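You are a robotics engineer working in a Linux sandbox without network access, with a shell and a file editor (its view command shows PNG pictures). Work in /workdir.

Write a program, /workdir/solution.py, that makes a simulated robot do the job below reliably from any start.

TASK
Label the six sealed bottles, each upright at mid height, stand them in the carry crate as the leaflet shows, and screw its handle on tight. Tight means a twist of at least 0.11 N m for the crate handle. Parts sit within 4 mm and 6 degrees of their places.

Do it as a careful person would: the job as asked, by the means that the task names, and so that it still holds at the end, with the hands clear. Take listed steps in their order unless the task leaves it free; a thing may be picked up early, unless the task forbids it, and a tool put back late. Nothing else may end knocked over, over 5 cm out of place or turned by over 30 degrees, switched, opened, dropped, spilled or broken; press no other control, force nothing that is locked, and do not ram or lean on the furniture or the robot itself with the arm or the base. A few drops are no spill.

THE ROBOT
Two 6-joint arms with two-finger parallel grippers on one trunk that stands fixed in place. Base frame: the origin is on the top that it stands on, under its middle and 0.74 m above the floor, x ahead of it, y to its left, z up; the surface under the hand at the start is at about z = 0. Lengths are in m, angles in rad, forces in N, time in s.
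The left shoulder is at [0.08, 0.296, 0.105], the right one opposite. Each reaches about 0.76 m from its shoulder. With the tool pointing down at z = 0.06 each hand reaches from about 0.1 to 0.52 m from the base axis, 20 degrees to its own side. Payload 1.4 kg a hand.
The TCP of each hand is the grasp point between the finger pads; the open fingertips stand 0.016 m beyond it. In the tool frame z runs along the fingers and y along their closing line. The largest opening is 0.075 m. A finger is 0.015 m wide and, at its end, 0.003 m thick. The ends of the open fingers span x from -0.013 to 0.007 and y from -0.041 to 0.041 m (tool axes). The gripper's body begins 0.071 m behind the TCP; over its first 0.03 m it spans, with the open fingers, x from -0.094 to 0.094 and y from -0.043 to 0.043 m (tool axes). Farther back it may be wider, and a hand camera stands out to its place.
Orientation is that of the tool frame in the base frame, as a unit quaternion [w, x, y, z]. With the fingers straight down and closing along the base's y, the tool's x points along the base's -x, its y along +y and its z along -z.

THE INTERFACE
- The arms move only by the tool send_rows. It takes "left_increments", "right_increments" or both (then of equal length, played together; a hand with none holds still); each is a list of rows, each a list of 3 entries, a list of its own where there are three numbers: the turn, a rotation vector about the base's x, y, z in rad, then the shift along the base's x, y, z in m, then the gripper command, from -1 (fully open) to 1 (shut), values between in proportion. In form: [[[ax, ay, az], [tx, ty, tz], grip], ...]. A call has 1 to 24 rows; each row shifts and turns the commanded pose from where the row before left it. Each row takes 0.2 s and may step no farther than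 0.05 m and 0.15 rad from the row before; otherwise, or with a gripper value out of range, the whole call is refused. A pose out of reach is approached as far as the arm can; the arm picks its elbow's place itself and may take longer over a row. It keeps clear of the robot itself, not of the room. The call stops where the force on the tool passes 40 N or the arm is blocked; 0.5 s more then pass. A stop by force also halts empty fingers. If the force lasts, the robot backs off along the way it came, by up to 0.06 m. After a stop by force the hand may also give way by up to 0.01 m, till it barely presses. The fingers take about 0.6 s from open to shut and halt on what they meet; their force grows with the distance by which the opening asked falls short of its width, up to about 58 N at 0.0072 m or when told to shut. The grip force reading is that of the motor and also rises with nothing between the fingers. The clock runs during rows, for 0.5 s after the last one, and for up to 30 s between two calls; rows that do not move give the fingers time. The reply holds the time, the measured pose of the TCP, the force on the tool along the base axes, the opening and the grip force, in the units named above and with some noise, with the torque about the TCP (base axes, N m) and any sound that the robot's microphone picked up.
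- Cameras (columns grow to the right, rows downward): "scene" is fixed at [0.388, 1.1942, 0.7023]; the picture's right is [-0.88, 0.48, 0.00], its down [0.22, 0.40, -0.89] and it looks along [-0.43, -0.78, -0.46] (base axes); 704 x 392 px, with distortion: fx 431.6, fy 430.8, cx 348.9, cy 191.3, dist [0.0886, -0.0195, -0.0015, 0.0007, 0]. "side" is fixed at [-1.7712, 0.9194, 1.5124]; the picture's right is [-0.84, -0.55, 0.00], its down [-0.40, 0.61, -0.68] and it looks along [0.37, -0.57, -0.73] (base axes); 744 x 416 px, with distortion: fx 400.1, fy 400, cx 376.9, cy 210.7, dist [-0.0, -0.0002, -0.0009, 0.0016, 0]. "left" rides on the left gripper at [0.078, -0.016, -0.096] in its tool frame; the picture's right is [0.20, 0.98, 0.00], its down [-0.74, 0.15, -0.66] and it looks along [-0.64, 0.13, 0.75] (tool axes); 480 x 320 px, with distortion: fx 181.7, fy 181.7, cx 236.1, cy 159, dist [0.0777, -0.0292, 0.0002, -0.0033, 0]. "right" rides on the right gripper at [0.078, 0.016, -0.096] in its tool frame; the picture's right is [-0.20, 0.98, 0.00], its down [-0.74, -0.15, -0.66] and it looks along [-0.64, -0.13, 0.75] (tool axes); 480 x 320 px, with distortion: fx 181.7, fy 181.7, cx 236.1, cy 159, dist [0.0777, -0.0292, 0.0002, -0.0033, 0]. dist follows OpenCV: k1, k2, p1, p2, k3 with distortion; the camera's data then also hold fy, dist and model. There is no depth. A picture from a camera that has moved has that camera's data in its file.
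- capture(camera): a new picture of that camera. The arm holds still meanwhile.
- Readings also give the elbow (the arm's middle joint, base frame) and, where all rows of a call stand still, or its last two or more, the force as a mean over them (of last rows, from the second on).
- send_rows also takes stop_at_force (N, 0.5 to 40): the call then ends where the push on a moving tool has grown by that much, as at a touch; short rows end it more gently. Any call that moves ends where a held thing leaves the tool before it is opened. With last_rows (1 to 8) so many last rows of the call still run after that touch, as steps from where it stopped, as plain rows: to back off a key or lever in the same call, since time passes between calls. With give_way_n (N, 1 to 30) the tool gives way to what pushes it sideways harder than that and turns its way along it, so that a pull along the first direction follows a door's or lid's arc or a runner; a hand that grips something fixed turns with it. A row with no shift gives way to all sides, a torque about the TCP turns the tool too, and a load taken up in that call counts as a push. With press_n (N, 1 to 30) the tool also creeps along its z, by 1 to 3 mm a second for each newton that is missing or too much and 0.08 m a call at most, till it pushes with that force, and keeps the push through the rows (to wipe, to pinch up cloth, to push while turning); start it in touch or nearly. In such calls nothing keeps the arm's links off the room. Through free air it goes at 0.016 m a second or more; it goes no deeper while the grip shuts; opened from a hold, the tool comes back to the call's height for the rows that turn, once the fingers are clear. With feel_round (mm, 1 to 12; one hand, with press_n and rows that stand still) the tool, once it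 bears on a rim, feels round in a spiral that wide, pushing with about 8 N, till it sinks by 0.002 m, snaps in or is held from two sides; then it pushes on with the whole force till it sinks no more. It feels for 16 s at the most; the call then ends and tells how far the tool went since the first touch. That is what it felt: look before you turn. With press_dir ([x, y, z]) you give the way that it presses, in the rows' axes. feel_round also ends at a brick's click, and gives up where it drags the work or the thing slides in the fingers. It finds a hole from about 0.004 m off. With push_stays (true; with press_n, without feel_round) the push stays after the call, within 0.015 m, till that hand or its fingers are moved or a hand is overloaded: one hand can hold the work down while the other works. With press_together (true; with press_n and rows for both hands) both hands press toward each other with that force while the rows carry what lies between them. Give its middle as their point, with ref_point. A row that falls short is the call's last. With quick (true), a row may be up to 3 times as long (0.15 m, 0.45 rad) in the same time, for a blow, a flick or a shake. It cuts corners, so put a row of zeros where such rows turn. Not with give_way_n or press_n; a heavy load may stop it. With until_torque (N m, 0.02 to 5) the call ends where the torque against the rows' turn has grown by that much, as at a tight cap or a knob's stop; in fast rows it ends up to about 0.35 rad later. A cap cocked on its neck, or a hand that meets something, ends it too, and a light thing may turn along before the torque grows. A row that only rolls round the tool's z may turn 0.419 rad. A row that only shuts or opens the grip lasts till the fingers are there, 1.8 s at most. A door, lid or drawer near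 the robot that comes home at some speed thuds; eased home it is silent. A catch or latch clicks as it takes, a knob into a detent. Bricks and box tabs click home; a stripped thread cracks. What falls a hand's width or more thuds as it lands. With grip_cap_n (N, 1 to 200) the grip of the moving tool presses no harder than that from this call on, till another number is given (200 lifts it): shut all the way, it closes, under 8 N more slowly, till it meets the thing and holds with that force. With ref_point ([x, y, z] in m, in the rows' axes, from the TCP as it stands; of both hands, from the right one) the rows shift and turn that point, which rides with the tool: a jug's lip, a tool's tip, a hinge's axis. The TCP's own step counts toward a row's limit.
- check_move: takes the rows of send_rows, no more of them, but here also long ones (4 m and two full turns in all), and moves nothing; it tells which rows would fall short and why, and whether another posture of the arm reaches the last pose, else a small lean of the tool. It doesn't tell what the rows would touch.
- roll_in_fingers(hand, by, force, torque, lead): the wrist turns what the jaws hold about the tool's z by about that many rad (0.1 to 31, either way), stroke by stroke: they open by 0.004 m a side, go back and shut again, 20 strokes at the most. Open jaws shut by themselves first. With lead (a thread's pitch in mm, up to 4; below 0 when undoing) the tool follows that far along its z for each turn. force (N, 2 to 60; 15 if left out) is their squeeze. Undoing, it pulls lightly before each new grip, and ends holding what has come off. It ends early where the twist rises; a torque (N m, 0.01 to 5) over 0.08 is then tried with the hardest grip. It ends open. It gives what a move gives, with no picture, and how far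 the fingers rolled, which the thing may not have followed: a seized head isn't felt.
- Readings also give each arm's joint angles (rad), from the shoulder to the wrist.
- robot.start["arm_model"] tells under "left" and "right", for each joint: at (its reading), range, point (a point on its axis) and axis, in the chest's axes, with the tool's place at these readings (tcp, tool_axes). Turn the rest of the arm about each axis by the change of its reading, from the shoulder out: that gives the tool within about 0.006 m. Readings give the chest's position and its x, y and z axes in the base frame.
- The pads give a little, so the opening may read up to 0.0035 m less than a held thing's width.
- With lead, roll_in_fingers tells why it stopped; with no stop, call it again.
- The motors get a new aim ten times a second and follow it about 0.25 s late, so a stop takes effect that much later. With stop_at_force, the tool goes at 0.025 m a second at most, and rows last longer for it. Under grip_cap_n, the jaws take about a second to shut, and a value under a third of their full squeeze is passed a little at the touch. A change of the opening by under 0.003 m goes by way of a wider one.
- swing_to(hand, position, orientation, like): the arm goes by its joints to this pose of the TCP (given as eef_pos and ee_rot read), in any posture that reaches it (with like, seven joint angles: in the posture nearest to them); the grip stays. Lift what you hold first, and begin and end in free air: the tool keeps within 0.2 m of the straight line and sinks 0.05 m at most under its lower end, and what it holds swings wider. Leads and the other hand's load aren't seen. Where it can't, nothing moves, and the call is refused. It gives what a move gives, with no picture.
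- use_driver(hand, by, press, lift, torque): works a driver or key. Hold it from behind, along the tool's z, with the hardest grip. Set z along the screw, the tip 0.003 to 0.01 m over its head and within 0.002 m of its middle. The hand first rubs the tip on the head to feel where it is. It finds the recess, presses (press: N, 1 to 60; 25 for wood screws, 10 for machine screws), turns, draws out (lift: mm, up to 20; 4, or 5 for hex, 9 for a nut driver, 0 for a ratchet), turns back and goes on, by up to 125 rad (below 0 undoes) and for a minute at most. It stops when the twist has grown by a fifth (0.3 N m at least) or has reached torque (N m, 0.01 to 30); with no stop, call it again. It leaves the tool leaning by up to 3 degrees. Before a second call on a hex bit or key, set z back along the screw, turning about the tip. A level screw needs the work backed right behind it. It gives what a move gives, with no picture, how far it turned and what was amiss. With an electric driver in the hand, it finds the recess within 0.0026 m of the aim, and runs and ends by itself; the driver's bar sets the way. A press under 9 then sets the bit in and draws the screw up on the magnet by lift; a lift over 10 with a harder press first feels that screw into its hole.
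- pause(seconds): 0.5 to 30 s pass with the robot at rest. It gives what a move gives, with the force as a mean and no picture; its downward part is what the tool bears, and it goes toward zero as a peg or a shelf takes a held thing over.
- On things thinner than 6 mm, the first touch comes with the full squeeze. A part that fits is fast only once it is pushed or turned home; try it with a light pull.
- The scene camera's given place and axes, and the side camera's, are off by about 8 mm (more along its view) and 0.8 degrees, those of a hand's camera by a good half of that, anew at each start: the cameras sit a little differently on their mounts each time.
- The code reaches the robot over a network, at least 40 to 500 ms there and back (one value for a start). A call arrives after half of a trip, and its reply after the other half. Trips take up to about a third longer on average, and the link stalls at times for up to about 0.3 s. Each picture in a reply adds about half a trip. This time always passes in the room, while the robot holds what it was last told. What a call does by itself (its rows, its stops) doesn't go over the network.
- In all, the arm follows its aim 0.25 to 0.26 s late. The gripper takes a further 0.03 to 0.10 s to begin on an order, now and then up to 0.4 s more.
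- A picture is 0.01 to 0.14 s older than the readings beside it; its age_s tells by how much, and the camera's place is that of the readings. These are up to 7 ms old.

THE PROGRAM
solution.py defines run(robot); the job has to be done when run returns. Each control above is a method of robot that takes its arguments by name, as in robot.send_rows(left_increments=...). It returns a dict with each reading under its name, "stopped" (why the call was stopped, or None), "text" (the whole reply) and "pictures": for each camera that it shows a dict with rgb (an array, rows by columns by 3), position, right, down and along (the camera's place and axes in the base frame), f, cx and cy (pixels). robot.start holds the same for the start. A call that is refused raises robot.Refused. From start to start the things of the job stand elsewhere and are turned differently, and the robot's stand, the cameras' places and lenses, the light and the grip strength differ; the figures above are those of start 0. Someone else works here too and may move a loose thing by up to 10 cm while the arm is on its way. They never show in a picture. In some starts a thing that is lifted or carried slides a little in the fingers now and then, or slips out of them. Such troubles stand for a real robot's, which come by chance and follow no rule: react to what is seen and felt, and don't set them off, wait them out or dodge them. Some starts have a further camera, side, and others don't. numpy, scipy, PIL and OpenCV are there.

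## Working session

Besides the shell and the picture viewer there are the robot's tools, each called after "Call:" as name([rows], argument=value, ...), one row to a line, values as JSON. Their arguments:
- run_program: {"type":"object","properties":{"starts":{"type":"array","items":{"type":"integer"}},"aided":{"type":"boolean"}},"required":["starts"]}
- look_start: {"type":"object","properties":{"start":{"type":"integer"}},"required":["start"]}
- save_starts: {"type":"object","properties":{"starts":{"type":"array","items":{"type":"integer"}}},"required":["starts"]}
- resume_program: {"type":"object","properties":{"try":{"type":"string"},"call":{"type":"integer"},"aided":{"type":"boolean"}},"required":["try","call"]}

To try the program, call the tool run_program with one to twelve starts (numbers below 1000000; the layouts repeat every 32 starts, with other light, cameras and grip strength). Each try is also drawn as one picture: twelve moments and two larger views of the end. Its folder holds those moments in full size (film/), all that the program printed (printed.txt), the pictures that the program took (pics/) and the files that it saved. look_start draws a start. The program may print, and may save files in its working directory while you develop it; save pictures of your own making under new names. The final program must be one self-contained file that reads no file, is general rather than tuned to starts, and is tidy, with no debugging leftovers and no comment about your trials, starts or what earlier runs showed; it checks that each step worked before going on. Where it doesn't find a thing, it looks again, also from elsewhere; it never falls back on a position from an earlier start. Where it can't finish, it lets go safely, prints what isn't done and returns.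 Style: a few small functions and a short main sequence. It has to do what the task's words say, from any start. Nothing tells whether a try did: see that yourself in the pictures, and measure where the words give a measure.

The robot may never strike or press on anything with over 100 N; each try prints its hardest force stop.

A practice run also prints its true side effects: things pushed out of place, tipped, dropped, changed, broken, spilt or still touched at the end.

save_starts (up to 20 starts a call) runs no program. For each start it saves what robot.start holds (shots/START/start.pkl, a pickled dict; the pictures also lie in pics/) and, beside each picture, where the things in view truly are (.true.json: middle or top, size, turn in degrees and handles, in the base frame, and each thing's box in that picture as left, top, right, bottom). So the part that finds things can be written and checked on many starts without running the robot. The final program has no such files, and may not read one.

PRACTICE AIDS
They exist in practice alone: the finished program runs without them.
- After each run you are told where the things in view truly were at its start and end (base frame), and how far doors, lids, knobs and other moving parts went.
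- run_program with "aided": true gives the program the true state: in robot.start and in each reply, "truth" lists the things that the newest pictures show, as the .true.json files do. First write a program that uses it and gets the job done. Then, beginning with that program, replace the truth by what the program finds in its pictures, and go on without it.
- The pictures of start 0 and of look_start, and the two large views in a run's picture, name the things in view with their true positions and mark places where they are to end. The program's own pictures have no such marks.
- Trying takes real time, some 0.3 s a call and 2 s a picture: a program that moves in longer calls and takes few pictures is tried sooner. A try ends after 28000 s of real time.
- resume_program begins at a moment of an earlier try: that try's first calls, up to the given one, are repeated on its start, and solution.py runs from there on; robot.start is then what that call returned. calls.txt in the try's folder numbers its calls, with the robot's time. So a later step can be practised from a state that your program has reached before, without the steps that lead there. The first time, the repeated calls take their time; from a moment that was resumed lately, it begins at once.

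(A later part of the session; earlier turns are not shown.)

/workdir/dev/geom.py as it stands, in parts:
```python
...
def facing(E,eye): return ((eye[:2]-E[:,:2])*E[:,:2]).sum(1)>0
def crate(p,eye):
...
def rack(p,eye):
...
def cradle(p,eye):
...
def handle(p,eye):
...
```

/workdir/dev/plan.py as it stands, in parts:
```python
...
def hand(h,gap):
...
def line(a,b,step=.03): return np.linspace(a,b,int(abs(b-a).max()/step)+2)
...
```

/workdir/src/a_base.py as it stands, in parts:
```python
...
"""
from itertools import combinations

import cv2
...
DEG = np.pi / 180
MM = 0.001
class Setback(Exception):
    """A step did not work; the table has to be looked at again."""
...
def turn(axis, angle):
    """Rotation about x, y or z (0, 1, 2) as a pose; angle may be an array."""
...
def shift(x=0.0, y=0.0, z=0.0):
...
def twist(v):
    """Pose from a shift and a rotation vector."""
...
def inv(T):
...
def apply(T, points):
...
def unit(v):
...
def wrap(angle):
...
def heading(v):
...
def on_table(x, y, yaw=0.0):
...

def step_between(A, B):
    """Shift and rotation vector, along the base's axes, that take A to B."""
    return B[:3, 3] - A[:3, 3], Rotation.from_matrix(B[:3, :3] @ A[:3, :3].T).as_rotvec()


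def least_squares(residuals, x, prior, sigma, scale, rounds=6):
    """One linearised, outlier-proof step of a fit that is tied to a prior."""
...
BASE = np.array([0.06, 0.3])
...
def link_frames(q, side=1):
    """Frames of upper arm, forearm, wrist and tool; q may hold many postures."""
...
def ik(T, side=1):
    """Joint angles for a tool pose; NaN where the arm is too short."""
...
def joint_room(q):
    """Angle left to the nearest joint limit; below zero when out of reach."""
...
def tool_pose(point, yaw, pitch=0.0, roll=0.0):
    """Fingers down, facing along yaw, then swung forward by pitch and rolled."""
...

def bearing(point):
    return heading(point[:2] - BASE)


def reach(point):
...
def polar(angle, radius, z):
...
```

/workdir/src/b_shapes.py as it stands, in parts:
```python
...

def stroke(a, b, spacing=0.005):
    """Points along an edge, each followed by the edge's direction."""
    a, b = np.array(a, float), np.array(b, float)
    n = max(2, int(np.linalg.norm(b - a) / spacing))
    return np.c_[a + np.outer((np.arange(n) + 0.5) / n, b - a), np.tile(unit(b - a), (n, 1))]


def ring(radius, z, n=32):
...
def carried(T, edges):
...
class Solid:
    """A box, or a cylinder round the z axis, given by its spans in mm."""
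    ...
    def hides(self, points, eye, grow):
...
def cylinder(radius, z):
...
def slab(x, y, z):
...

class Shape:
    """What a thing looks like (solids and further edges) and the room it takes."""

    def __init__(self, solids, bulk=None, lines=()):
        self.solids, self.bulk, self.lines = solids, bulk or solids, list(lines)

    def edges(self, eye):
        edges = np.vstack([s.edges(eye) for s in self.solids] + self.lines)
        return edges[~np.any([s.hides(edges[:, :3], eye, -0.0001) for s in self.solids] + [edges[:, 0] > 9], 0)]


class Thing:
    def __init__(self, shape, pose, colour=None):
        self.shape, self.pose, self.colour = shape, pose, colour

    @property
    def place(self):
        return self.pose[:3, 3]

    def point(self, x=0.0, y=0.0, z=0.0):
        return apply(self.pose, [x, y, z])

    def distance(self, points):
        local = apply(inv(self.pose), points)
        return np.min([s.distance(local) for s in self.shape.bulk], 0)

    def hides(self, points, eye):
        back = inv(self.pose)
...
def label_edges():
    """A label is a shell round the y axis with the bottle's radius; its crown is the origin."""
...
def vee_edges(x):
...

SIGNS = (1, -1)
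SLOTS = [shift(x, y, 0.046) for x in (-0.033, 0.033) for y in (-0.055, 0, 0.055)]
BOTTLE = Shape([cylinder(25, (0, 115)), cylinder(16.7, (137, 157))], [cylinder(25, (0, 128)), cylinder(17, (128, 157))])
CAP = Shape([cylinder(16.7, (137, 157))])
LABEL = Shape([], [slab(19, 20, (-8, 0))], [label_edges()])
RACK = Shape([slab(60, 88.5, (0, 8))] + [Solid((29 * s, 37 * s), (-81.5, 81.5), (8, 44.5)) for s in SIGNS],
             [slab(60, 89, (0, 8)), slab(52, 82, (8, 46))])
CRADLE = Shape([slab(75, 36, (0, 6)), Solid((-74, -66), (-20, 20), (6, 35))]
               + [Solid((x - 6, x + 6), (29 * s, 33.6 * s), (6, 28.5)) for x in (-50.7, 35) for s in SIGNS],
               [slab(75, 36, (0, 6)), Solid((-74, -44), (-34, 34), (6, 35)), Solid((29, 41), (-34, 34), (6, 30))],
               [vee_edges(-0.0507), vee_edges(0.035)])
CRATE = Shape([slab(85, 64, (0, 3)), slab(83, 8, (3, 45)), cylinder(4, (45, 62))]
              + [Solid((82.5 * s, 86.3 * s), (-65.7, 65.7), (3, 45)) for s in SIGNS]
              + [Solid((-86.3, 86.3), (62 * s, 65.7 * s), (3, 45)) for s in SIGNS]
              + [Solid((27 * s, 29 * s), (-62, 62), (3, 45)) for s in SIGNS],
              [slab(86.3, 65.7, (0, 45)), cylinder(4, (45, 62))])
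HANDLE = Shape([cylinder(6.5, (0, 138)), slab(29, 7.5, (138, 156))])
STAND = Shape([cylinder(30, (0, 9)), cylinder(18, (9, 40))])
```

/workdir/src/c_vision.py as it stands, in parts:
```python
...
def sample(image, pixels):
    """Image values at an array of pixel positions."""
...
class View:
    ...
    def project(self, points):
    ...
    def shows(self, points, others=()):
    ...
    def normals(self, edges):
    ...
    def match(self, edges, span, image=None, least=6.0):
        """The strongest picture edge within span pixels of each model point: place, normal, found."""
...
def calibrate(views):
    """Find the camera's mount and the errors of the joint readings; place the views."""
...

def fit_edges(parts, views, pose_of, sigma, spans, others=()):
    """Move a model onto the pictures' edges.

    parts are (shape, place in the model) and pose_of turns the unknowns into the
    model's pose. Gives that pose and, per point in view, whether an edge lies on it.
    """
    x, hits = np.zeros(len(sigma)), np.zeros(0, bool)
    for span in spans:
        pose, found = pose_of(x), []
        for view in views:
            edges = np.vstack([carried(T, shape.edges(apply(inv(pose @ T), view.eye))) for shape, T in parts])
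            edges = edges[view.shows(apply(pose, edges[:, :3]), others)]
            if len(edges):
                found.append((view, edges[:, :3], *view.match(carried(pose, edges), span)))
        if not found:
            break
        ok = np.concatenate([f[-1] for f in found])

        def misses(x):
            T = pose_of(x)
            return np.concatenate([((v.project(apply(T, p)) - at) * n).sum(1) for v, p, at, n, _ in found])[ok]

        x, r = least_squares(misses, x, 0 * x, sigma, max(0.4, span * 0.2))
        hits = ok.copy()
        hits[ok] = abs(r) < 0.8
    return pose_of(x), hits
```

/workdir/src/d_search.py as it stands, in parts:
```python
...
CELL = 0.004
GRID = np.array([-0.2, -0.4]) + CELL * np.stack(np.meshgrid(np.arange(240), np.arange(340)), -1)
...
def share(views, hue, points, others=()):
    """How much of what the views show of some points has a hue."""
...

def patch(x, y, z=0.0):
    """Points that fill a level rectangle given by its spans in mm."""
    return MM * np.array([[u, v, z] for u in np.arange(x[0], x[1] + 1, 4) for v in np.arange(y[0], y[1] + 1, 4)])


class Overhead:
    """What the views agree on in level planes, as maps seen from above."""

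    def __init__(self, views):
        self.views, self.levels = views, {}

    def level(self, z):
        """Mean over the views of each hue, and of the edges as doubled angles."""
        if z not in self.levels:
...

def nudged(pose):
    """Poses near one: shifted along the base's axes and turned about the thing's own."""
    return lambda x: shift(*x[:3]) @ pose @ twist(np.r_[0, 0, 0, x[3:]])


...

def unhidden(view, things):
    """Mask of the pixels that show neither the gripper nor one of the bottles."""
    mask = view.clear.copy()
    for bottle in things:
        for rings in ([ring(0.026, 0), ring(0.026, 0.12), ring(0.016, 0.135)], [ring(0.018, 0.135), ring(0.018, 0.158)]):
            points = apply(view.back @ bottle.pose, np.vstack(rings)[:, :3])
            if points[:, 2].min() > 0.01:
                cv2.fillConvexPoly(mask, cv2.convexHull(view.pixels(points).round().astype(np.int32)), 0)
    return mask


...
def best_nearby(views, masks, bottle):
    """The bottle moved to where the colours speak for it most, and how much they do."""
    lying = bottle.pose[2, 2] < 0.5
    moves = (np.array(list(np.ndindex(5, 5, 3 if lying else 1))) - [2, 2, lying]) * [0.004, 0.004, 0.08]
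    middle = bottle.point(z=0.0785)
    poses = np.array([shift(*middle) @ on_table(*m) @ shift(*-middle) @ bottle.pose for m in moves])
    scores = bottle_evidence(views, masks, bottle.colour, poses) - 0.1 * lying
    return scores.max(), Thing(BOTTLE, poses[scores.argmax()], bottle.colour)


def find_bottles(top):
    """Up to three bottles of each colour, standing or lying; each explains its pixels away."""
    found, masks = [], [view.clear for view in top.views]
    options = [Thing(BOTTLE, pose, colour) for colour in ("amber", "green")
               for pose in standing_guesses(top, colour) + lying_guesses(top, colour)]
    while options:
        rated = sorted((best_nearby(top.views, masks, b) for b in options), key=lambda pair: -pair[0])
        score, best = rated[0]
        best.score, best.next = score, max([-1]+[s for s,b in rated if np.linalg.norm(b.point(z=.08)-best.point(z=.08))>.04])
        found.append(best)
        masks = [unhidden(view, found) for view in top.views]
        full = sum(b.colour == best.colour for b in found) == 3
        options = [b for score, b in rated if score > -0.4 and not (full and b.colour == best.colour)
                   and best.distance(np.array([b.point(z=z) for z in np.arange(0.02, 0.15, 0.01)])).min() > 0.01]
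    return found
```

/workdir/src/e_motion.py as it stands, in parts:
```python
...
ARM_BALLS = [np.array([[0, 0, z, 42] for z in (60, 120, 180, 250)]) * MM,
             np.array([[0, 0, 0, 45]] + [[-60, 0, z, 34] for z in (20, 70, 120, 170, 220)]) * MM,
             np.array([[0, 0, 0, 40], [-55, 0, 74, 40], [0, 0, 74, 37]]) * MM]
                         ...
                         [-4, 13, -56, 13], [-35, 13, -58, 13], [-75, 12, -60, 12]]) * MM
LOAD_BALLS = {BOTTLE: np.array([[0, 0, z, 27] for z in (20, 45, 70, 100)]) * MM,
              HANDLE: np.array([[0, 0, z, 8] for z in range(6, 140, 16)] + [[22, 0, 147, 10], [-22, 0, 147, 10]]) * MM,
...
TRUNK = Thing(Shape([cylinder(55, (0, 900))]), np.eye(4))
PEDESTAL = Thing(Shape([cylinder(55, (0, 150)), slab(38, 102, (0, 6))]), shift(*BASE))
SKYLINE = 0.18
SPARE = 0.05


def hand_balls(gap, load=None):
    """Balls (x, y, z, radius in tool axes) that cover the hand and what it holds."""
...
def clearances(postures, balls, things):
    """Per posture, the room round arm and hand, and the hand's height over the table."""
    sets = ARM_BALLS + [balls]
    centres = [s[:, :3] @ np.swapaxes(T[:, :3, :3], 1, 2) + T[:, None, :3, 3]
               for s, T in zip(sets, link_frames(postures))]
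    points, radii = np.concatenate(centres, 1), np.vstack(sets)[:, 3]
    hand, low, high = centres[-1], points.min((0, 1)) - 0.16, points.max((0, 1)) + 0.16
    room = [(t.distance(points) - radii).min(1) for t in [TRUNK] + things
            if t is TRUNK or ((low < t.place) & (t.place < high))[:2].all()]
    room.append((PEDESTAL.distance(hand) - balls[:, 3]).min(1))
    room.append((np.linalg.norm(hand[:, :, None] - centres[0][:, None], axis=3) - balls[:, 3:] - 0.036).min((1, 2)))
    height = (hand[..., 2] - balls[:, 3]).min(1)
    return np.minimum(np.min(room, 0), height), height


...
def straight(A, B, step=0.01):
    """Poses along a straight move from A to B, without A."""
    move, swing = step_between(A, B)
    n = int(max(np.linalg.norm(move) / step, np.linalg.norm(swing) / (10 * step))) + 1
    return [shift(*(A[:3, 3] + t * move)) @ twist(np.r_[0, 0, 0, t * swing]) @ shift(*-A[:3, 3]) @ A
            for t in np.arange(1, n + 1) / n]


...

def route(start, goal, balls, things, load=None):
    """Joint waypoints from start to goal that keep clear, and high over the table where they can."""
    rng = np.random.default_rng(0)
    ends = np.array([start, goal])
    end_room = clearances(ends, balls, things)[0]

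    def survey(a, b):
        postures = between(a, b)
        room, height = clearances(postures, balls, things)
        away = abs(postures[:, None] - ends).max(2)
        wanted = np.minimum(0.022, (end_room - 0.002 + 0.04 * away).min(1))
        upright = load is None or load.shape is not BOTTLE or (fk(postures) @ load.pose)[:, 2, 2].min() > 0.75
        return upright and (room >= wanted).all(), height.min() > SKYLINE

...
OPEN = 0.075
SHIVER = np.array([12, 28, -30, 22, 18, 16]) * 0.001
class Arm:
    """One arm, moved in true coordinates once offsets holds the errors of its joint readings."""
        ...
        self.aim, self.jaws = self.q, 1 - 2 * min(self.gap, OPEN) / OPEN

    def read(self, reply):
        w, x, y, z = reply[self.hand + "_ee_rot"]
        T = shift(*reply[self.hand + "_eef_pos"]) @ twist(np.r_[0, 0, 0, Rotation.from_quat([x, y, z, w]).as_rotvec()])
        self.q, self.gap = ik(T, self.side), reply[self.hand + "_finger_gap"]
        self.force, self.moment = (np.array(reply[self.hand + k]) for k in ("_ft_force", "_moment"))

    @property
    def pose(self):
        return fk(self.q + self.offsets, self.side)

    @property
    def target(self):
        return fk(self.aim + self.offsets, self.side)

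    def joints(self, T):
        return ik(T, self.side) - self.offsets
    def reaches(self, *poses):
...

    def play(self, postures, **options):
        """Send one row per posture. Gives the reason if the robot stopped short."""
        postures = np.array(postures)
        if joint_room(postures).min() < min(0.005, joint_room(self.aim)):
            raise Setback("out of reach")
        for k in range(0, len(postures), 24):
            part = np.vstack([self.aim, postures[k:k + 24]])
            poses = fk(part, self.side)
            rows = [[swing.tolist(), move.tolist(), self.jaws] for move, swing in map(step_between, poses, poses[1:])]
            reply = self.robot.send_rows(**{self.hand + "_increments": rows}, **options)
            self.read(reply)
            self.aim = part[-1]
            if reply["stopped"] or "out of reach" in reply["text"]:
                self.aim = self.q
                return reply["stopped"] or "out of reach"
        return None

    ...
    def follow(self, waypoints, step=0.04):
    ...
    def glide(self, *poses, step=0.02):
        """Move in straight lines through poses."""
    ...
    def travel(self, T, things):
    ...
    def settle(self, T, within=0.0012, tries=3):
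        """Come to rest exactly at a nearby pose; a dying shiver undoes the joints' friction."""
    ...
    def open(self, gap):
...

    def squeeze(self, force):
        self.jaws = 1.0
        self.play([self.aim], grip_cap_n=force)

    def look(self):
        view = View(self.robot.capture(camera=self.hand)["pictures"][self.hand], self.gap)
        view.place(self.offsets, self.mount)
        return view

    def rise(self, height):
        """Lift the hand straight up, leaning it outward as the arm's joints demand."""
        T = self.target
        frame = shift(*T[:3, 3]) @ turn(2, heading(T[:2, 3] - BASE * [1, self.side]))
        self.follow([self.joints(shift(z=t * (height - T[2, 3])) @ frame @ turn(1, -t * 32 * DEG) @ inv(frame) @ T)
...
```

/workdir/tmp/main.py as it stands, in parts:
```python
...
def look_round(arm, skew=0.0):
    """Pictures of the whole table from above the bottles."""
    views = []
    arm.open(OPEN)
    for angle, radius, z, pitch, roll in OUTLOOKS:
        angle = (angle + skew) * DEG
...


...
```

```bash
cd /workdir; python - <<'EOF'
import re
def sub(p,a,b,n=1):
    s=open(p).read();assert a in s,(p,a);open(p,'w').write(s.replace(a,b) if n==0 else s.replace(a,b,n))
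def cut(p,a,b,new):
    s=open(p).read();i=s.index(a);j=s.index(b,i) if b else len(s);open(p,'w').write(s[:i]+new+s[j:])
sub('src/a_base.py','from itertools import combinations\n','from itertools import combinations, product\nfrom types import SimpleNamespace as Plan\n')
sub('src/a_base.py','def step_between','''def about(point, T):
    """The move T with point as its origin."""
    return shift(*point) @ T @ shift(*-point)


def step_between''')
sub('src/a_base.py','def bearing','''def facing(T):
    """The yaw of a tool pose."""
    return heading(T[:3, 1]) - np.pi / 2


def bearing''')
# shapes
sub('src/b_shapes.py','def stroke(','''def patch(x, y, z=0.0):
    """Points that fill a level rectangle given by its spans in mm."""
    return MM * np.array([[u, v, z] for u in np.arange(x[0], x[1] + 1, 4) for v in np.arange(y[0], y[1] + 1, 4)])


def stroke(''')
cut('src/d_search.py','def patch(','class Overhead','')
cut('src/b_shapes.py','class Shape:','    @property\n    def place','''class Shape:
    """What a thing looks like (solids, further edges, a hue at some points) and the room it takes."""

    def __init__(self, solids, bulk=None, lines=(), tint=None, soft=None):
        self.solids, self.bulk, self.lines, self.tint, self.soft = solids, bulk or solids, list(lines), tint, soft
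        self.middle = (np.min([s.low for s in self.bulk], 0) + np.max([s.high for s in self.bulk], 0)) / 2

    def edges(self, eye):
        edges = np.vstack([s.edges(eye) for s in self.solids] + self.lines)
        hidden = [s.hides(edges[:, :3], eye, -0.0001) for s in self.solids]
        return edges[~np.any(hidden + [edges[:, 2] == self.soft], 0)]


class Thing:
    def __init__(self, shape, pose, colour=None):
        self.shape, self.pose, self.colour = shape, pose, colour
        self.labelled = self.spin_known = False

    @property
    def middle(self):
        return apply(self.pose, self.shape.middle)

    @property
    def upright(self):
        return self.pose[2, 2] > 0.7

''')
cut('src/b_shapes.py','SIGNS = ',None,'''SIGNS = (1, -1)
CAP_HEIGHT, LABEL_HEIGHT, RIM, STUD = 0.149, 0.075, 0.045, 0.062
SLOTS = [shift(x, y, 0.046) for x in (-0.033, 0.033) for y in (-0.055, 0, 0.055)]
CELLS = [on_table(x, 0.0355 * s, s * np.pi / 2) @ shift(z=0.003) for s in SIGNS for x in (-0.056, 0, 0.056)]
BOTTLE = Shape([cylinder(25, (0, 115)), cylinder(16.7, (137, 157))], [cylinder(25, (0, 128)), cylinder(17, (128, 157))],
               tint=("dark", np.vstack([ring(0.012, 0.142, 8), ring(0.012, 0.152, 8)])[:, :3]), soft=115 * MM)
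LABEL = Shape([], [slab(19, 20, (-8, 0))], [label_edges()], ("white", patch((-12, 12), (-16, 16), -1)))
RACK = Shape([slab(60, 88.5, (0, 8))] + [Solid((29 * s, 37 * s), (-81.5, 81.5), (8, 44.5)) for s in SIGNS],
             [slab(60, 89, (0, 8)), slab(52, 82, (8, 46))])
CRADLE = Shape([slab(75, 36, (0, 6)), Solid((-74, -66), (-20, 20), (6, 35))]
               + [Solid((x - 6, x + 6), (29 * s, 33.6 * s), (6, 28.5)) for x in (-50.7, 35) for s in SIGNS],
               [slab(75, 36, (0, 6)), Solid((-74, -44), (-34, 34), (6, 35)), Solid((29, 41), (-34, 34), (6, 30))],
               [vee_edges(-0.0507), vee_edges(0.035)], ("wood", patch((-68, 68), (-30, 30), 6)))
CRATE = Shape([slab(85, 64, (0, 3)), slab(83, 8, (3, 45)), cylinder(4, (45, 62))]
              + [Solid((82.5 * s, 86.3 * s), (-65.7, 65.7), (3, 45)) for s in SIGNS]
              + [Solid((-86.3, 86.3), (62 * s, 65.7 * s), (3, 45)) for s in SIGNS]
              + [Solid((27 * s, 29 * s), (-62, 62), (3, 45)) for s in SIGNS],
              [slab(86.3, 65.7, (0, 45)), cylinder(4, (45, 62))], tint=("white", patch((-80, 80), (-60, 60), 45)))
HANDLE = Shape([cylinder(6.5, (0, 138)), slab(29, 7.5, (138, 156))], tint=("red", stroke([0, 0, 0.05], [0, 0, 0.15])[:, :3]))
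STAND = Shape([cylinder(30, (0, 9)), cylinder(18, (9, 40))])
''')
# search
cut('src/d_search.py','def nudged(','def unhidden','')
sub('src/d_search.py','middle = bottle.point(z=0.0785)\n    poses = np.array([shift(*middle) @ on_table(*m) @ shift(*-middle) @ bottle.pose for m in moves])','poses = np.array([about(bottle.middle, on_table(*m)) @ bottle.pose for m in moves])')
sub('src/d_search.py','lying = bottle.pose[2, 2] < 0.5','lying = not bottle.upright')
cut('src/d_search.py','        score, best = rated[0]','        found.append(best)','''        score, best = rated[0]
        if score < 0.15:
            break
''')
cut('src/c_vision.py','def fit_edges',None,'''def model_edges(view, parts, pose, others):
    """The edges of parts, given as (shape, place in the model), that a view shows; in the model's axes."""
    edges = np.vstack([carried(T, shape.edges(apply(inv(pose @ T), view.eye))) for shape, T in parts])
    return edges[view.shows(apply(pose, edges[:, :3]), others)]


def fit_edges(views, parts, pose_of, sigma, spans, others=()):
    """Move a model onto the pictures' edges; pose_of turns the unknowns into its pose.

    Gives that pose and the share of the edges in view that are there.
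    """
    x, hits = np.zeros(len(sigma)), 0.0
    for span in spans:
        pose = pose_of(x)
        shown = [(view, model_edges(view, parts, pose, others)) for view in views]
        found = [(view, edges[:, :3], *view.match(carried(pose, edges), span)) for view, edges in shown if len(edges)]
        if not found:
            break
        ok = np.concatenate([f[-1] for f in found])

        def misses(x):
            T = pose_of(x)
            return np.concatenate([((v.project(apply(T, p)) - at) * n).sum(1) for v, p, at, n, _ in found])[ok]

        x, r = least_squares(misses, x, 0 * x, sigma, max(0.4, span * 0.2))
        hits = (abs(r) < 0.8).sum() / (len(ok) + 10)
    return pose_of(x), hits


def best_shift(view, parts, pose, others, width):
    """The shift along the table, within width, that lays a model's edges best on those of a picture."""
    edges = carried(pose, model_edges(view, parts, pose, others))
    if not len(edges):
        return np.zeros(3)
    moves = np.c_[(np.array(list(np.ndindex(21, 21))) - 10) * width / 10, np.zeros(441)]
    at, normal = view.project(edges[:, :3] + moves[:, None]), view.normals(edges)[1]
    rise = np.linalg.norm(sample(view.smooth, at + 1.5 * normal) - sample(view.smooth, at - 1.5 * normal), axis=2)
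    support = (sample(view.clear, at) * rise / (rise + 30)).mean(1)
    return moves[np.argmax(support * (1 - 0.1 * (moves ** 2).sum(1) / width ** 2))]


def fit_thing(views, thing, others, parts=None, width=0.02):
    """The small move that brings a thing onto its image, and the share of its edges that are there."""
    parts = parts or [(thing.shape, np.eye(4))]
    start = best_shift(views[0], parts, thing.pose, others, width) if len(views) == 1 else np.zeros(3)
    spin = 1e-5 if thing.shape is BOTTLE and thing.upright else 0.08
    pose, hits = fit_edges(views, parts, lambda x: shift(*start) @ about(thing.middle, twist(x)) @ thing.pose,
                           [0.01, 0.01, 0.0015, 0.005, 0.005, spin], (4, 3, 2, 2, 1.5, 1.5), others)
    return pose @ inv(thing.pose), hits
''')
# motion
p='src/e_motion.py'
sub(p,"LOAD_BALLS = {BOTTLE: np.array([[0, 0, z, 27] for z in (20, 45, 70, 100)]) * MM,","LOAD_BALLS = {BOTTLE: np.vstack([[[0, 0, z, 26] for z in (26, 45, 65, 85, 103)], np.c_[ring(19, 6, 8)[:, :3], [7] * 8]]) * MM,")
sub(p,'''    height = (hand[..., 2] - balls[:, 3]).min(1)
    return np.minimum(np.min(room, 0), height), height''','''    return np.min(room, 0), (hand[..., 2] - balls[:, 3]).min(1)''')
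sub(p,"end_room = clearances(ends, balls, things)[0]","end_room = np.min(clearances(ends, balls, things), 0)")
sub(p,"(room >= wanted).all(), height.min()","(np.minimum(room, height) >= wanted).all(), height.min()")
cut(p,'    return [shift(*(A[:3, 3] + t * move))','def route','''    return [about(A[:3, 3], twist(t * np.r_[move, swing])) @ A for t in np.arange(1, n + 1) / n]


def leant(T, angle, point=None):
    """A pose swung about a point, so that whatever hangs down moves away from the arm's base."""
    point = T[:3, 3] if point is None else point
    return about(point, turn(2, bearing(point)) @ turn(1, -angle) @ turn(2, -bearing(point))) @ T


def room_for(arm, legs, things):
    """The least room round legs of (poses, opening, load); below zero if one is out of reach."""
    if not all(arm.reaches(*poses) for poses, _, _ in legs):
        return -1.0
    return min(clearances([ik(T) for T in poses], hand_balls(gap, load), things)[0].min() for poses, gap, load in legs)


def choose(arm, plans, things, least=0.004):
    """The first plan with ample room, else the roomiest, else None."""
    best = None
    for plan in plans:
        room = room_for(arm, plan.legs, things)
        if room > AMPLE:
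            return plan
        if room > least:
            best, least = plan, room
    return best


''')
sub(p,'SPARE = 0.05\n','SPARE = 0.06\nAMPLE = 0.014\n')
sub(p,'    def play(self','''    def eased(self, T, point=None, most=30 * DEG):
        """The pose, leant outward as little as the joints demand."""
        leaning = (leant(T, angle, point) for angle in np.arange(0, most + 1e-6, 2 * DEG))
        return next((P for P in leaning if joint_room(self.joints(P)) > 1.3 * SPARE), leant(T, most, point))

    def play(self''')
cut(p,'    def squeeze','    def look','''    def squeeze(self, force):
        self.jaws = 1.0
        self.play([self.aim], grip_cap_n=force)

    def take(self, load, width, force):
        """Shut the fingers and check that they hold something of that width."""
        self.squeeze(force)
        self.play([self.aim] * 3)
        if abs(self.gap - width) > 0.004:
            raise Setback("the grip missed")
        self.load = load

''')
EOF
cat > src/f_survey.py <<'EOF'
# ------------------------------------------------------------------ survey

OUTLOOKS = ([(a, 0.17, 32, 70) for a in (-65, -40, -10, 20, 50, 80)]
            + [(a, 0.17, 32, 0) for a in (75, 50, 25, -5, -35, -60)]
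            + [(a, 0.17, 32, -70) for a in (-65, -35, -5, 25, 50)] + [(a, 0.27, 24, -95) for a in (-30, -60)])
ON_BOTTLE = np.array([[0, 0, 1, 0.0252], [1, 0, 0, 0], [0, 1, 0, LABEL_HEIGHT], [0, 0, 0, 1]])


class Table:
    """What the robot knows of the things on the table. A labelled bottle's x axis goes through its label."""

    def __init__(self):
        self.crate = self.rack = self.cradle = self.handle = self.stand = self.bare = None
        self.bottles, self.slots, self.tight = [], list(SLOTS), False

    def things(self, *without):
        return [t for t in [self.crate, self.rack, self.cradle, self.handle, self.stand] + self.bottles
                if t is not None and t not in without]

    def cell_of(self, bottle):
        misses = [np.linalg.norm((self.crate.pose @ cell)[:2, 3] - bottle.middle[:2]) for cell in CELLS]
        return int(np.argmin(misses)) if bottle.upright and min(misses) < 0.025 else None

    def loose(self):
        return [b for b in self.bottles if self.cell_of(b) is None]

    def cradled(self, bottle):
        return not bottle.upright and np.linalg.norm((bottle.middle - self.cradle.point(0.02))[:2]) < 0.035


def park_right_arm(robot):
    arm = Arm(robot, "right")
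    arm.rise(0.24)
    arm.follow([arm.joints(shift(0, -2 * BASE[1]) @ tool_pose(polar(-30 * DEG, 0.22, 0.32), -30 * DEG, 42 * DEG))])


def look_round(arm, things, skew):
    """Pictures of the whole table from above the bottles."""
    views = []
    for angle, radius, pitch, roll in OUTLOOKS:
        angle = (angle + skew) * DEG
        arm.travel(arm.eased(tool_pose(polar(angle, radius, 0.24), angle, pitch * DEG, roll * DEG)), things)
        if not views:
            arm.open(OPEN)
        views.append(arm.look())
    return views


def level_part(move, point):
    """The part of a move that keeps a thing flat on the table."""
    return about(point, on_table(*(apply(move, point) - point)[:2], heading(move[:3, 0])))


def find_thing(top, shape, guesses, before, others, height=0.0):
    """Fit a shape at each guessed pose, and at the one it had before; the best one counts."""
    poses = [pose @ shift(z=height) for pose in guesses(top, None if before is None else before.place)]
    rated = []
    for k, pose in enumerate(poses if before is None else [before.pose] + poses):
        thing = Thing(shape, pose)
        move, hits = fit_thing(top.views, thing, others)
        thing.pose = level_part(move, thing.middle) @ pose
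        rated.append((hits * (1.2 if k == 0 else 1), thing))
    return max(rated, key=lambda pair: pair[0])[1]


def find_label(views, bottle, others, move=np.eye(4)):
    """Turn a bottle's x axis to its label. Gives the label's height on it, or None if none is in view."""
    def whiteness(pose):
        near = [v for v in views if unit(v.eye - pose[:3, 3]) @ pose[:3, 2] > 0.25]
        return share(near, "white", apply(pose, patch((-16, 16), (-16, 16), -2)), others) if near else 0.0

    spins = np.arange(0, 360, 5) * DEG
    scores = np.array([whiteness(move @ bottle.pose @ turn(2, spin) @ ON_BOTTLE) for spin in spins])
    if scores.max() < 0.45:
        return None
    start = move @ bottle.pose @ turn(2, np.angle(np.exp(1j * spins) @ (scores > 0.93 * scores.max())))
    front = [v for v in views if unit(v.eye - apply(start, ON_BOTTLE[:3, 3])) @ start[:3, 0] > 0.25]
    pose, hits = fit_edges(front, [(LABEL, ON_BOTTLE)], lambda x: start @ turn(2, x[0]) @ shift(z=x[1]),
                           [0.2, 0.005], (5, 3, 2, 1.5), others)
    if hits < 0.25:
        return None
    found = inv(move @ bottle.pose) @ pose
    bottle.pose, bottle.spin_known = bottle.pose @ turn(2, heading(found[:3, 0])), True
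    return LABEL_HEIGHT + found[2, 3]


def recognise(bottles, before):
    """Carry over what was known of the bottles to those seen now, nearest pairs first."""
    pairs = sorted(((np.linalg.norm(new.middle - old.middle), i, j) for i, new in enumerate(bottles)
                    for j, old in enumerate(before) if new.colour == old.colour))
    while pairs:
        distance, i, j = pairs[0]
        new, old = bottles[i], before[j]
        new.labelled = old.labelled
        if old.spin_known and distance < 0.015 and new.pose[:3, 2] @ old.pose[:3, 2] > 0.9:
            new.pose, new.spin_known = shift(*(new.middle - old.middle)[:2]) @ old.pose, True
        pairs = [p for p in pairs if p[1] != i and p[2] != j]


def survey(arm, table, skew):
    """Look at the whole table and find everything anew."""
    views = look_round(arm, table.things(), skew)
    arm.offsets, arm.mount = calibrate(views)
    top = Overhead(views)
    bottles = find_bottles(top)
    if len(bottles) < 6:
        raise Setback(f"only {len(bottles)} bottles are to be seen")
    recognise(bottles, table.bottles)
    table.crate = find_thing(top, CRATE, crate_guesses, table.crate, bottles)
    table.cradle = find_thing(top, CRADLE, cradle_guesses, table.cradle, bottles)
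    table.rack = find_thing(top, RACK, rack_guesses, table.rack, bottles)
    if table.rack.pose[0, 0] > 0:
        table.rack.pose = table.rack.pose @ turn(2, np.pi)
    table.handle = find_thing(top, HANDLE, handle_guesses, table.handle, bottles, 0.01)
    table.stand = Thing(STAND, on_table(*table.handle.place[:2]))
    table.bottles = bottles
    for bottle in bottles:
        if not bottle.upright:
            bottle.pose[2, 3] = 0.043 if table.cradled(bottle) else 0.025
        move, _ = fit_thing(views, bottle, table.things(bottle))
        bottle.pose = level_part(move, bottle.middle) @ bottle.pose
        if bottle.labelled:
            find_label(views, bottle, table.things(bottle))
    bare = top.level(0.0)["table"] > 0.2
    for bottle in bottles:
        bare |= bottle.distance(np.dstack([GRID, np.full(bare.shape, 0.025)])) < 0.02
    table.bare = cv2.distanceTransform(cv2.medianBlur(bare.astype(np.uint8), 5), cv2.DIST_L2, 5) * CELL


def in_hand(arm, view):
    """What the hand holds, in the base frame."""
    return [] if arm.load is None else [Thing(arm.load.shape, view.tool @ arm.load.pose)]


def locate(arm, view, thing, others, parts=None, width=0.02):
    """Find a thing near its place in a close picture. Gives the move that brings planned poses along."""
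    others = others + in_hand(arm, view)
    move, hits = fit_thing([view], thing, others, parts, width)
    shape, T = parts[0] if parts else (thing.shape, np.eye(4))
    tint = share([view], shape.tint[0], apply(move @ thing.pose @ T, shape.tint[1]), others)
    if hits < 0.25 or tint < 0.25:
        raise Setback("a thing is not where it was")
    thing.pose = level_part(move, thing.middle) @ thing.pose
    return move


def check_load(arm, view):
    """Measure how the held thing sits in the fingers; it may have swung about their closing line."""
    load = arm.load
    pose, _ = fit_edges([view], [(load.shape, np.eye(4))], lambda x: view.tool @ twist(x) @ load.pose,
                        [0.002, 0.0005, 0.0015, 0.008, 0.04, 1e-5], (8, 5, 3, 2, 1.5))
    load.pose = inv(view.tool) @ pose
EOF
cat > src/g_bottles.py <<'EOF'
# ----------------------------------------------------------------- bottles

WIDE, CAP_GAP, LOOSE, FIRM, LIGHT = 0.066, 0.032, 0.046, 50, 10
HANG = 11 * DEG
ASIDE = np.array([0, 20, -20, 40, -40, 60, -60, 80, -80, 100, -100]) * DEG


def as_load(thing, grip):
    return Thing(thing.shape, inv(grip) @ thing.pose, thing.colour)


def pick_plan(arm, bottle, grip):
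    """The way to a standing bottle's cap and up with it; backward, it sets a bottle down."""
    ready, lifted, load = arm.eased(grip @ shift(z=-0.045)), arm.eased(shift(z=0.02) @ grip), as_load(bottle, grip)
    return Plan(bottle=bottle, ready=ready, grip=grip, lifted=lifted, load=load,
                legs=[([ready, grip], WIDE, None), ([lifted], CAP_GAP, load)])


def pick_plans(arm, bottle, pitches, turns=ASIDE):
    cap = bottle.point(z=CAP_HEIGHT)
    return (pick_plan(arm, bottle, tool_pose(cap, bearing(cap) + aside, pitch * DEG))
            for pitch in pitches for aside in turns)


def go_to(arm, table, pose, gap=None, *without):
    """Travel to a pose and take a picture there. The fingers take their opening on the way."""
    if gap is not None:
        arm.jaws, arm.gap = 1 - 2 * gap / OPEN, max(gap, arm.gap)
    arm.travel(pose, table.things(*without))
    return arm.look()


def pick_up(arm, table, plan):
    bottle = plan.bottle
    view = go_to(arm, table, plan.ready, WIDE)
    move = locate(arm, view, bottle, table.things(bottle))
    arm.settle(move @ plan.grip)
    arm.take(plan.load, CAP_GAP, FIRM)
    arm.glide(arm.eased(move @ plan.lifted), step=0.008)


def arc(bottom, yaw, angle):
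    """Where the cap is when a bottle leans by an angle toward yaw."""
    return bottom + CAP_HEIGHT * np.array([np.sin(angle) * np.cos(yaw), np.sin(angle) * np.sin(yaw), np.cos(angle)])


def raise_plan(arm, bottle, way, first, last):
    """Lift a lying bottle by its cap, so that it swings down between the fingers.

    The hand faces the way the cap points (1) or against it (-1); its pitch goes from first to last.
    """
    yaw = heading(bottle.pose[:3, 2])
    facing_yaw = yaw if way > 0 else yaw + np.pi
    grip = tool_pose(bottle.point(z=CAP_HEIGHT) + [0, 0, 0.001], facing_yaw, first)
    path = [arm.eased(tool_pose(arc(bottle.place, yaw, angle * DEG) + [0, 0, up], facing_yaw, pitch))
            for angle, up, pitch in zip((78, 66, 54, 42, 38, 38), (0.005,) * 4 + (0.02, 0.04), np.linspace(first, last, 6))]
    hanging = about(bottle.point(z=CAP_HEIGHT), turn(2, yaw) @ turn(1, HANG - np.pi / 2) @ turn(2, -yaw)) @ bottle.pose
    load = Thing(BOTTLE, inv(tool_pose(bottle.point(z=CAP_HEIGHT), facing_yaw, last)) @ hanging, bottle.colour)
    ready = arm.eased(shift(z=0.055) @ grip)
    return Plan(bottle=bottle, ready=ready, grip=grip, path=path, load=load,
                legs=[([ready, grip], LOOSE + 0.008, None), (path, CAP_GAP, None), (path[-1:], CAP_GAP, load)])


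def raise_plans(arm, bottle):
    options = [(1, 10, 5), (1, 10, 10), (1, 0, 5), (1, 20, 15), (1, 0, -2), (1, 25, 25), (1, -10, -5),
               (-1, 22, 26), (-1, 32, 32), (-1, 15, 20)]
    return (raise_plan(arm, bottle, way, first * DEG, last * DEG) for way, first, last in options)


def raise_up(arm, table, plan):
    bottle = plan.bottle
    view = go_to(arm, table, plan.ready, LOOSE + 0.008)
    move = locate(arm, view, bottle, table.things(bottle, table.cradle))
    arm.settle(move @ plan.grip)
    arm.take(plan.load, CAP_GAP, LIGHT)
    arm.glide(*(arm.eased(level_part(move, bottle.middle) @ T) for T in plan.path), step=0.01)
    arm.squeeze(FIRM)


def free_spots(table, bottle, avoid):
    """Places where a bottle can stand, the roomy ones out of the hand's way first."""
    spots = np.array([polar(angle, radius, 0) for radius in np.arange(0.18, 0.47, 0.02)
                      for angle in np.arange(-80 * DEG, 110 * DEG, 0.02 / radius)])
    room = np.min([np.minimum(t.distance(spots + [0, 0, 0.005]), t.distance(spots + [0, 0, 0.03]))
                   for t in table.things(bottle) + [TRUNK, PEDESTAL]], 0) - 0.025
    way = np.ones(len(spots))
    for poses, gap, load in avoid:
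        for ball in all_balls(poses, gap, load):
            if ball[2] - ball[3] < 0.17:
                way = np.minimum(way, np.linalg.norm(spots[:, :2] - ball[:2], axis=1) - ball[3] - 0.025)
    radius = np.linalg.norm(spots[:, :2] - BASE, axis=1)
    cost = (3 * np.maximum(0.04 - room, 0) + 3 * np.maximum(0.04 - way, 0) + np.maximum(abs(radius - 0.25) - 0.04, 0)
            + np.maximum(0.17 - np.linalg.norm(spots - table.crate.place, axis=1), 0) + 0.1 * np.minimum(room, 0.1))
    fits = (room > 0.018) & (way > 0.012) & (sample(table.bare, (spots[:, :2] - GRID[0, 0]) / CELL) > 0.04)
    return spots[fits][np.argsort(cost[fits])]


def all_balls(poses, gap, load):
    """The balls (x, y, z, radius) that cover arm and hand at some poses."""
    frames = link_frames([ik(T) for T in poses])
    return np.vstack([np.c_[apply(T, balls[:, :3]), balls[:, 3]]
                      for balls, link in zip(ARM_BALLS + [hand_balls(gap, load)], frames) for T in link])


def stand_plans(arm, table, bottle, avoid):
    """Ways to stand the held bottle on the table, turned so that it can be taken straight to the crate."""
    upright = inv(arm.load.pose)
    spots = free_spots(table, bottle, avoid)
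    for patient in (True, False):
        for spot in spots[:60] if patient else spots:
            def plan_for(aside):
                stood = Thing(BOTTLE, on_table(*spot[:2], bearing(spot) + aside - facing(upright)), bottle.colour)
                regrip = wrap(grip_yaw(table, stood) - bearing(spot)) if bottle.spin_known else 0.0
                return max(abs(aside), abs(regrip)), stood, regrip

            for _, stood, regrip in sorted(map(plan_for, ASIDE), key=lambda p: p[0])[:3 if patient else None]:
                plan = pick_plan(arm, stood, stood.pose @ upright)
                if patient:
                    plan.legs += next(pick_plans(arm, stood, [CRATE_PITCH], [np.clip(regrip, -1.6, 1.6)])).legs
                yield plan


def stand_down(arm, table, bottle, avoid=()):
    """Stand the held bottle on a free spot, out of the way of the legs to avoid."""
    others = table.things(bottle)
    plan = choose(arm, stand_plans(arm, table, bottle, avoid), others)
    if plan is None:
        raise Setback("no room to stand a bottle")
    arm.travel(plan.lifted, others)
    arm.settle(arm.eased(shift(z=0.008) @ plan.grip), 0.003)
    arm.glide(shift(z=-0.004) @ plan.grip, step=0.004)
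    bottle.pose = plan.bottle.pose
    arm.open(WIDE)
    arm.glide(plan.ready, step=0.012)
    view = arm.look()
    move = locate(arm, view, bottle, others)
    if bottle.labelled:
        find_label([view], bottle, others, move @ inv(level_part(move, plan.bottle.middle)))


def move_bottle(arm, table, bottles, avoid=()):
    """Stand one of some bottles somewhere else. Tells whether one could be got at."""
    for bottle in bottles:
        if bottle.upright:
            plan, fetch = choose(arm, pick_plans(arm, bottle, (20, 30, 40)), table.things(bottle)), pick_up
        else:
            plan, fetch = choose(arm, raise_plans(arm, bottle), table.things(bottle, table.cradle)), raise_up
        if plan:
            table.carried = bottle
            fetch(arm, table, plan)
            stand_down(arm, table, bottle, avoid)
            return True
    return False


def plan_with_room(arm, table, plans, without, avoid=()):
    """Choose a plan. If loose bottles are in the way of all, move one aside instead and give None."""
    plans = list(plans)
    plan = choose(arm, plans, table.things(*without), 0.007)
    if plan:
        return plan
    loose = [b for b in table.loose() if b not in without]
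    plan = choose(arm, plans, table.things(*without, *loose), 0.002)
    if plan is None:
        raise Setback("a place is out of reach")
    in_way = [b for b in loose if room_for(arm, plan.legs, [b]) < AMPLE]
    return None if move_bottle(arm, table, in_way, plan.legs + list(avoid)) else plan
EOF
cat > src/h_labels.py <<'EOF'
# ------------------------------------------------------------------ labels

LABEL_GAP = 0.0368


def lying_in(cradle):
    return Thing(BOTTLE, cradle.pose @ shift(-0.059, 0, 0.043) @ turn(1, np.pi / 2))


def lay_plan(arm, cradle, load, lean):
    """Rest the held bottle's bottom on the cradle's end stop, then let its cap turn in the fingers as it sinks."""
    bottom, yaw = cradle.point(-0.064, 0, 0.036), heading(cradle.pose[:3, 0])
    pitch = np.arctan2(-load.pose[0, 2], -load.pose[2, 2]) - lean
    touch = tool_pose(arc(bottom, yaw, lean) - [0, 0, 0.004], yaw, pitch)
    path = [tool_pose(arc(bottom, yaw, lean + t * (np.pi / 2 - lean)) - [0, 0, 0.006 - 0.002 * t], yaw,
                      pitch + t * (np.clip(pitch, 0, 10 * DEG) - pitch)) for t in np.arange(1, 7) / 6]
    hover, clear = arm.eased(shift(z=0.022) @ touch), shift(z=0.06) @ path[-1]
    return Plan(hover=hover, touch=touch, path=path, clear=clear,
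                legs=[([hover, touch], CAP_GAP, load), (path + [clear], LOOSE, None)])


def lay_plans(arm, cradle, load):
    return (lay_plan(arm, cradle, load, lean * DEG) for lean in (20, 27, 34, 41))


def lay_in_cradle(arm, table, bottle, plan):
    view = go_to(arm, table, plan.hover, None, bottle)
    move = locate(arm, view, table.cradle, table.things(bottle, table.cradle))
    arm.settle(arm.eased(move @ shift(z=0.014) @ plan.touch), 0.002)
    arm.glide(move @ plan.touch, step=0.004)
    arm.squeeze(12)
    arm.glide(*(move @ T for T in plan.path), step=0.008)
    bottle.pose = lying_in(table.cradle).pose
    arm.open(LOOSE)
    arm.glide(move @ plan.clear)


def label_grip(crown, pitch):
    """The tool's pose for the label whose crown is at a pose."""
    return crown @ tool_pose([0, 0, 0.0035], np.pi / 2, pitch)


def label_plan(arm, table, bottle, slot, pitch):
    """From a place on the rack to the middle of the bottle in the cradle, with the label's top toward the cap."""
    grip = label_grip(table.rack.pose @ slot, pitch)
    crown = on_table(*bottle.point(z=LABEL_HEIGHT)[:2], heading(bottle.pose[:3, 2]) - np.pi / 2) @ shift(z=0.0682)
    drop = shift(z=0.011) @ label_grip(crown, pitch)
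    ready, hover = arm.eased(shift(z=0.05) @ grip), shift(z=0.035) @ drop
    return Plan(slot=slot, ready=ready, grip=grip, hover=hover, drop=drop,
                legs=[([ready, grip], 0.049, None), ([hover, drop], LOOSE, None)])


def label_plans(arm, table, bottle):
    slots = sorted(table.slots, key=lambda slot: reach(apply(table.rack.pose, slot[:3, 3])))
    return (label_plan(arm, table, bottle, slot, pitch * DEG) for slot in slots for pitch in (5, -3, 12, 20, -10, 28))


def take_label(arm, table, plan):
    view = go_to(arm, table, plan.ready, 0.049)
    parts = [(LABEL, plan.slot), (RACK, np.eye(4))] + [(LABEL, slot) for slot in table.slots if slot is not plan.slot]
    label = Thing(LABEL, table.rack.pose @ plan.slot)
    move = locate(arm, view, table.rack, table.things(table.rack), parts)
    arm.settle(move @ shift(z=0.022) @ plan.grip)
    arm.glide(move @ plan.grip, step=0.006)
    arm.take(as_load(label, plan.grip), LABEL_GAP, 5)
    table.slots = [slot for slot in table.slots if slot is not plan.slot]
    arm.glide(move @ plan.ready, step=0.008)


def stick_label(arm, table, bottle, plan):
    """Set the label on the bottle, press it down with the fingertips and check where it sits."""
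    others = table.things(bottle, table.cradle)
    view = go_to(arm, table, plan.hover)
    move = locate(arm, view, bottle, others)
    arm.settle(move @ shift(z=0.014) @ plan.drop, 0.0008)
    arm.glide(move @ plan.drop, step=0.004)
    arm.open(0.045)
    bottle.labelled = True
    arm.glide(move @ plan.hover, step=0.01)
    arm.open(0.015)
    arm.settle(move @ shift(z=0.012) @ plan.drop, 0.002)
    arm.glide(move @ shift(z=-0.016) @ plan.drop, step=0.004)
    arm.glide(move @ plan.hover, step=0.01)
    arm.open(WIDE)
    view, before = arm.look(), bottle.middle
    move = locate(arm, view, bottle, others)
    height = find_label([view], bottle, others, move @ inv(level_part(move, before)))
    if height is None:
        raise Setback("the label is not on the bottle")
    print(f"label stuck {1000 * height:.0f} mm above the bottom")


def bench_legs(arm, table):
    """What the hand sweeps over the cradle and the rack while it labels a bottle."""
    lying, bare = lying_in(table.cradle), table.things(table.cradle, table.rack, *table.bottles)
    load = as_load(Thing(BOTTLE, np.eye(4)), tool_pose([0, 0, CAP_HEIGHT], 0, 30 * DEG))
    plans = [choose(arm, lay_plans(arm, table.cradle, load), bare), choose(arm, raise_plans(arm, lying), bare)]
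    plans += [choose(arm, (p for p in label_plans(arm, table, lying) if p.slot is slot), bare) for slot in table.slots]
    return [leg for plan in plans if plan for leg in plan.legs] if table.slots else []


def cradle_next(arm, table, bare, bench):
    """Lay one of the bare bottles in the cradle; those that stand in the way go first."""
    bare = sorted(bare, key=lambda b: (min(room_for(arm, bench, [b]), AMPLE), b.upright, reach(b.middle)))
    for bottle in bare:
        if not bottle.upright:
            if move_bottle(arm, table, [bottle], bench):
                return
            continue
        pick = choose(arm, pick_plans(arm, bottle, (30, 38, 22, 45)), table.things(bottle))
        if pick:
            lay = plan_with_room(arm, table, lay_plans(arm, table.cradle, pick.load), [bottle, table.cradle], bench)
            if lay:
                table.carried = bottle
                pick_up(arm, table, pick)
                lay_in_cradle(arm, table, bottle, lay)
            return
    if not move_bottle(arm, table, sorted(table.loose(), key=lambda b: np.linalg.norm(b.middle - bare[0].middle))[1:], bench):
        raise Setback("no bottle can be got at")


def labelling_step(arm, table):
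    """Do the next piece of the labelling. Tells whether there was one."""
    bottle = next((b for b in table.bottles if table.cradled(b)), None)
    bare = [b for b in table.bottles if not b.labelled]
    if bottle is None and not bare:
        return False
    bench = bench_legs(arm, table)
    if bottle is None:
        cradle_next(arm, table, bare, bench)
    elif bottle.labelled:
        plan = plan_with_room(arm, table, raise_plans(arm, bottle), [bottle, table.cradle], bench)
        if plan:
            table.carried = bottle
            raise_up(arm, table, plan)
            stand_down(arm, table, bottle, bench)
    else:
        plan = plan_with_room(arm, table, label_plans(arm, table, bottle), [bottle, table.cradle, table.rack], bench)
        if plan:
            take_label(arm, table, plan)
            stick_label(arm, table, bottle, plan)
    return True
EOF
cat > src/i_crate.py <<'EOF'
# ------------------------------------------------------------------- crate

CRATE_PITCH = 15


def row_of(table, colour):
    """The numbers of the cells for a colour. Amber takes the row toward the robot, unless a row is begun."""
    begun = [(table.cell_of(b) < 3) == (b.colour == "amber") for b in table.bottles if table.cell_of(b) is not None]
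    amber_first = begun[0] if begun else table.crate.pose[0, 1] < 0
    return range(3) if amber_first == (colour == "amber") else range(3, 6)


def grip_yaw(table, bottle):
    """From where to grip a standing bottle so that its label looks outward when the hand faces the crate."""
    cell = table.crate.pose @ CELLS[row_of(table, bottle.colour)[1]]
    return bearing(cell[:3, 3]) + heading(bottle.pose[:3, 0]) - heading(cell[:3, 0])


def way_in(arm, cell, load):
    """Poses from just over a cell down to its floor. Far out, the bottle has to start leaning."""
    path = []
    for height, most in ((0.054, 14), (0.036, 12), (0.024, 8), (0.012, 6), (0, 4)):
        upright = cell @ shift(z=height) @ inv(load.pose)
        path.append(arm.eased(upright, apply(cell, [0, 0, (height + RIM) / 2]), most * DEG))
    return path


def crate_plan(arm, table, bottle, number, aside, pitch, side):
    """From the bottle's place to a cell, coming in from the given side."""
    cell = table.crate.pose @ CELLS[number]
    yaw = bearing(cell[:3, 3]) + aside + heading(bottle.pose[:3, 0]) - heading(cell[:3, 0])
    pick = pick_plan(arm, bottle, tool_pose(bottle.point(z=CAP_HEIGHT), yaw, pitch * DEG))
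    path = way_in(arm, cell, pick.load)
    away = shift(0.06 * np.cos(side), 0.06 * np.sin(side), 0.07) @ cell
    look, clear = arm.eased(away @ inv(pick.load.pose), away[:3, 3]), arm.eased(path[-1] @ shift(z=-0.045))
    slide = straight(look, path[0])
    return Plan(pick=pick, number=number, look=look, clear=clear, yaw=yaw,
                legs=pick.legs + [([look] + slide[:len(slide) // 3], CAP_GAP, pick.load), (slide + path, CAP_GAP, None),
                                  ([path[-1], clear], 0.042, None)])


def crate_plans(arm, table, bottles, number):
    cell = table.crate.pose @ CELLS[number]
    inward, outward = bearing(cell[:3, 3]) + np.pi, heading(cell[:3, 0])
    sides = sorted(outward + np.arange(4) * np.pi / 2, key=lambda side: abs(wrap(side - inward)))
    for pitch, aside, bottle in product((CRATE_PITCH, 19, 24), ASIDE[:7] * 0.75, bottles):
        plans = (crate_plan(arm, table, bottle, number, aside, pitch, side) for side in sides[:3])
        for plan in plans:
            if room_for(arm, plan.legs, []) > 0:
                yield plan
            elif not arm.reaches(plan.pick.grip):
                break


def lower_in(arm, path):
    """Go down a way in with a light shiver. Tells whether the end was reached."""
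    poses = [T for A, B in zip(path, path[1:]) for T in straight(A, B, 0.003)]
    for part in (poses[:8], poses[8:]):
        arm.play([arm.joints(T) + 0.3 * SHIVER * (-1) ** k for k, T in enumerate(part)] + [arm.joints(part[-1])])
        if arm.pose[2, 3] - part[-1][2, 3] > 0.007:
            return False
    return True


def put_in_crate(arm, table, plan):
    bottle = plan.pick.bottle
    others, cell = table.things(bottle, table.crate), table.crate.pose @ CELLS[plan.number]
    view = go_to(arm, table, plan.look, None, bottle)
    check_load(arm, view)
    cell = locate(arm, view, table.crate, others) @ cell
    for x, y in MM * np.array([[0, 0], [3, 0], [-3, 0], [0, 3], [0, -3], [4, 4], [-4, -4], [4, -4], [-4, 4]]):
        path = way_in(arm, shift(x, y) @ cell, arm.load)
        arm.glide(path[0], step=0.008)
        arm.settle(path[0], 0.001)
        arm.look()
        if lower_in(arm, path):
            break
    else:
        arm.glide(path[0], plan.look, step=0.008)
        raise Setback("the bottle does not go into its cell")
    arm.glide(shift(z=-0.003) @ path[-1], step=0.004)
    bottle.pose = table.crate.pose @ CELLS[plan.number]
    arm.open(0.042)
    arm.glide(arm.eased(path[-1] @ shift(z=-0.045)), step=0.01)


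def crating_step(arm, table):
    """Do the next piece of filling the crate, far cells first. Tells whether there was one."""
    taken = [table.cell_of(b) for b in table.bottles]
    empty = [n for n in range(6) if n not in taken]
    if not empty:
        return False
    number = max(empty, key=lambda n: reach((table.crate.pose @ CELLS[n])[:3, 3]))
    bottles = [b for b in table.loose() if number in row_of(table, b.colour)]
    bottles.sort(key=lambda b: np.linalg.norm(b.middle - table.crate.place))
    plans = [p for b in bottles if b.upright and b.spin_known for p in crate_plans(arm, table, [b], number)]
    for bottle in bottles:
        plan = choose(arm, (p for p in plans if p.pick.bottle is bottle), table.things(bottle, table.crate), 0.006)
        if plan:
            table.carried = bottle
            pick_up(arm, table, plan.pick)
            put_in_crate(arm, table, plan)
            return True
    plan = plans and choose(arm, plans, table.things(table.crate, *table.loose()), 0.0)
    in_way = [b for b in table.loose() if b is not plan.pick.bottle and room_for(arm, plan.legs, [b]) < AMPLE] if plan else []
    if not move_bottle(arm, table, in_way + bottles, plan.legs if plan else ()):
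        raise Setback("no bottle can be got at")
    return True
EOF
cd dev; python -c "import build;build.load()"
```

```text
(no output)
```

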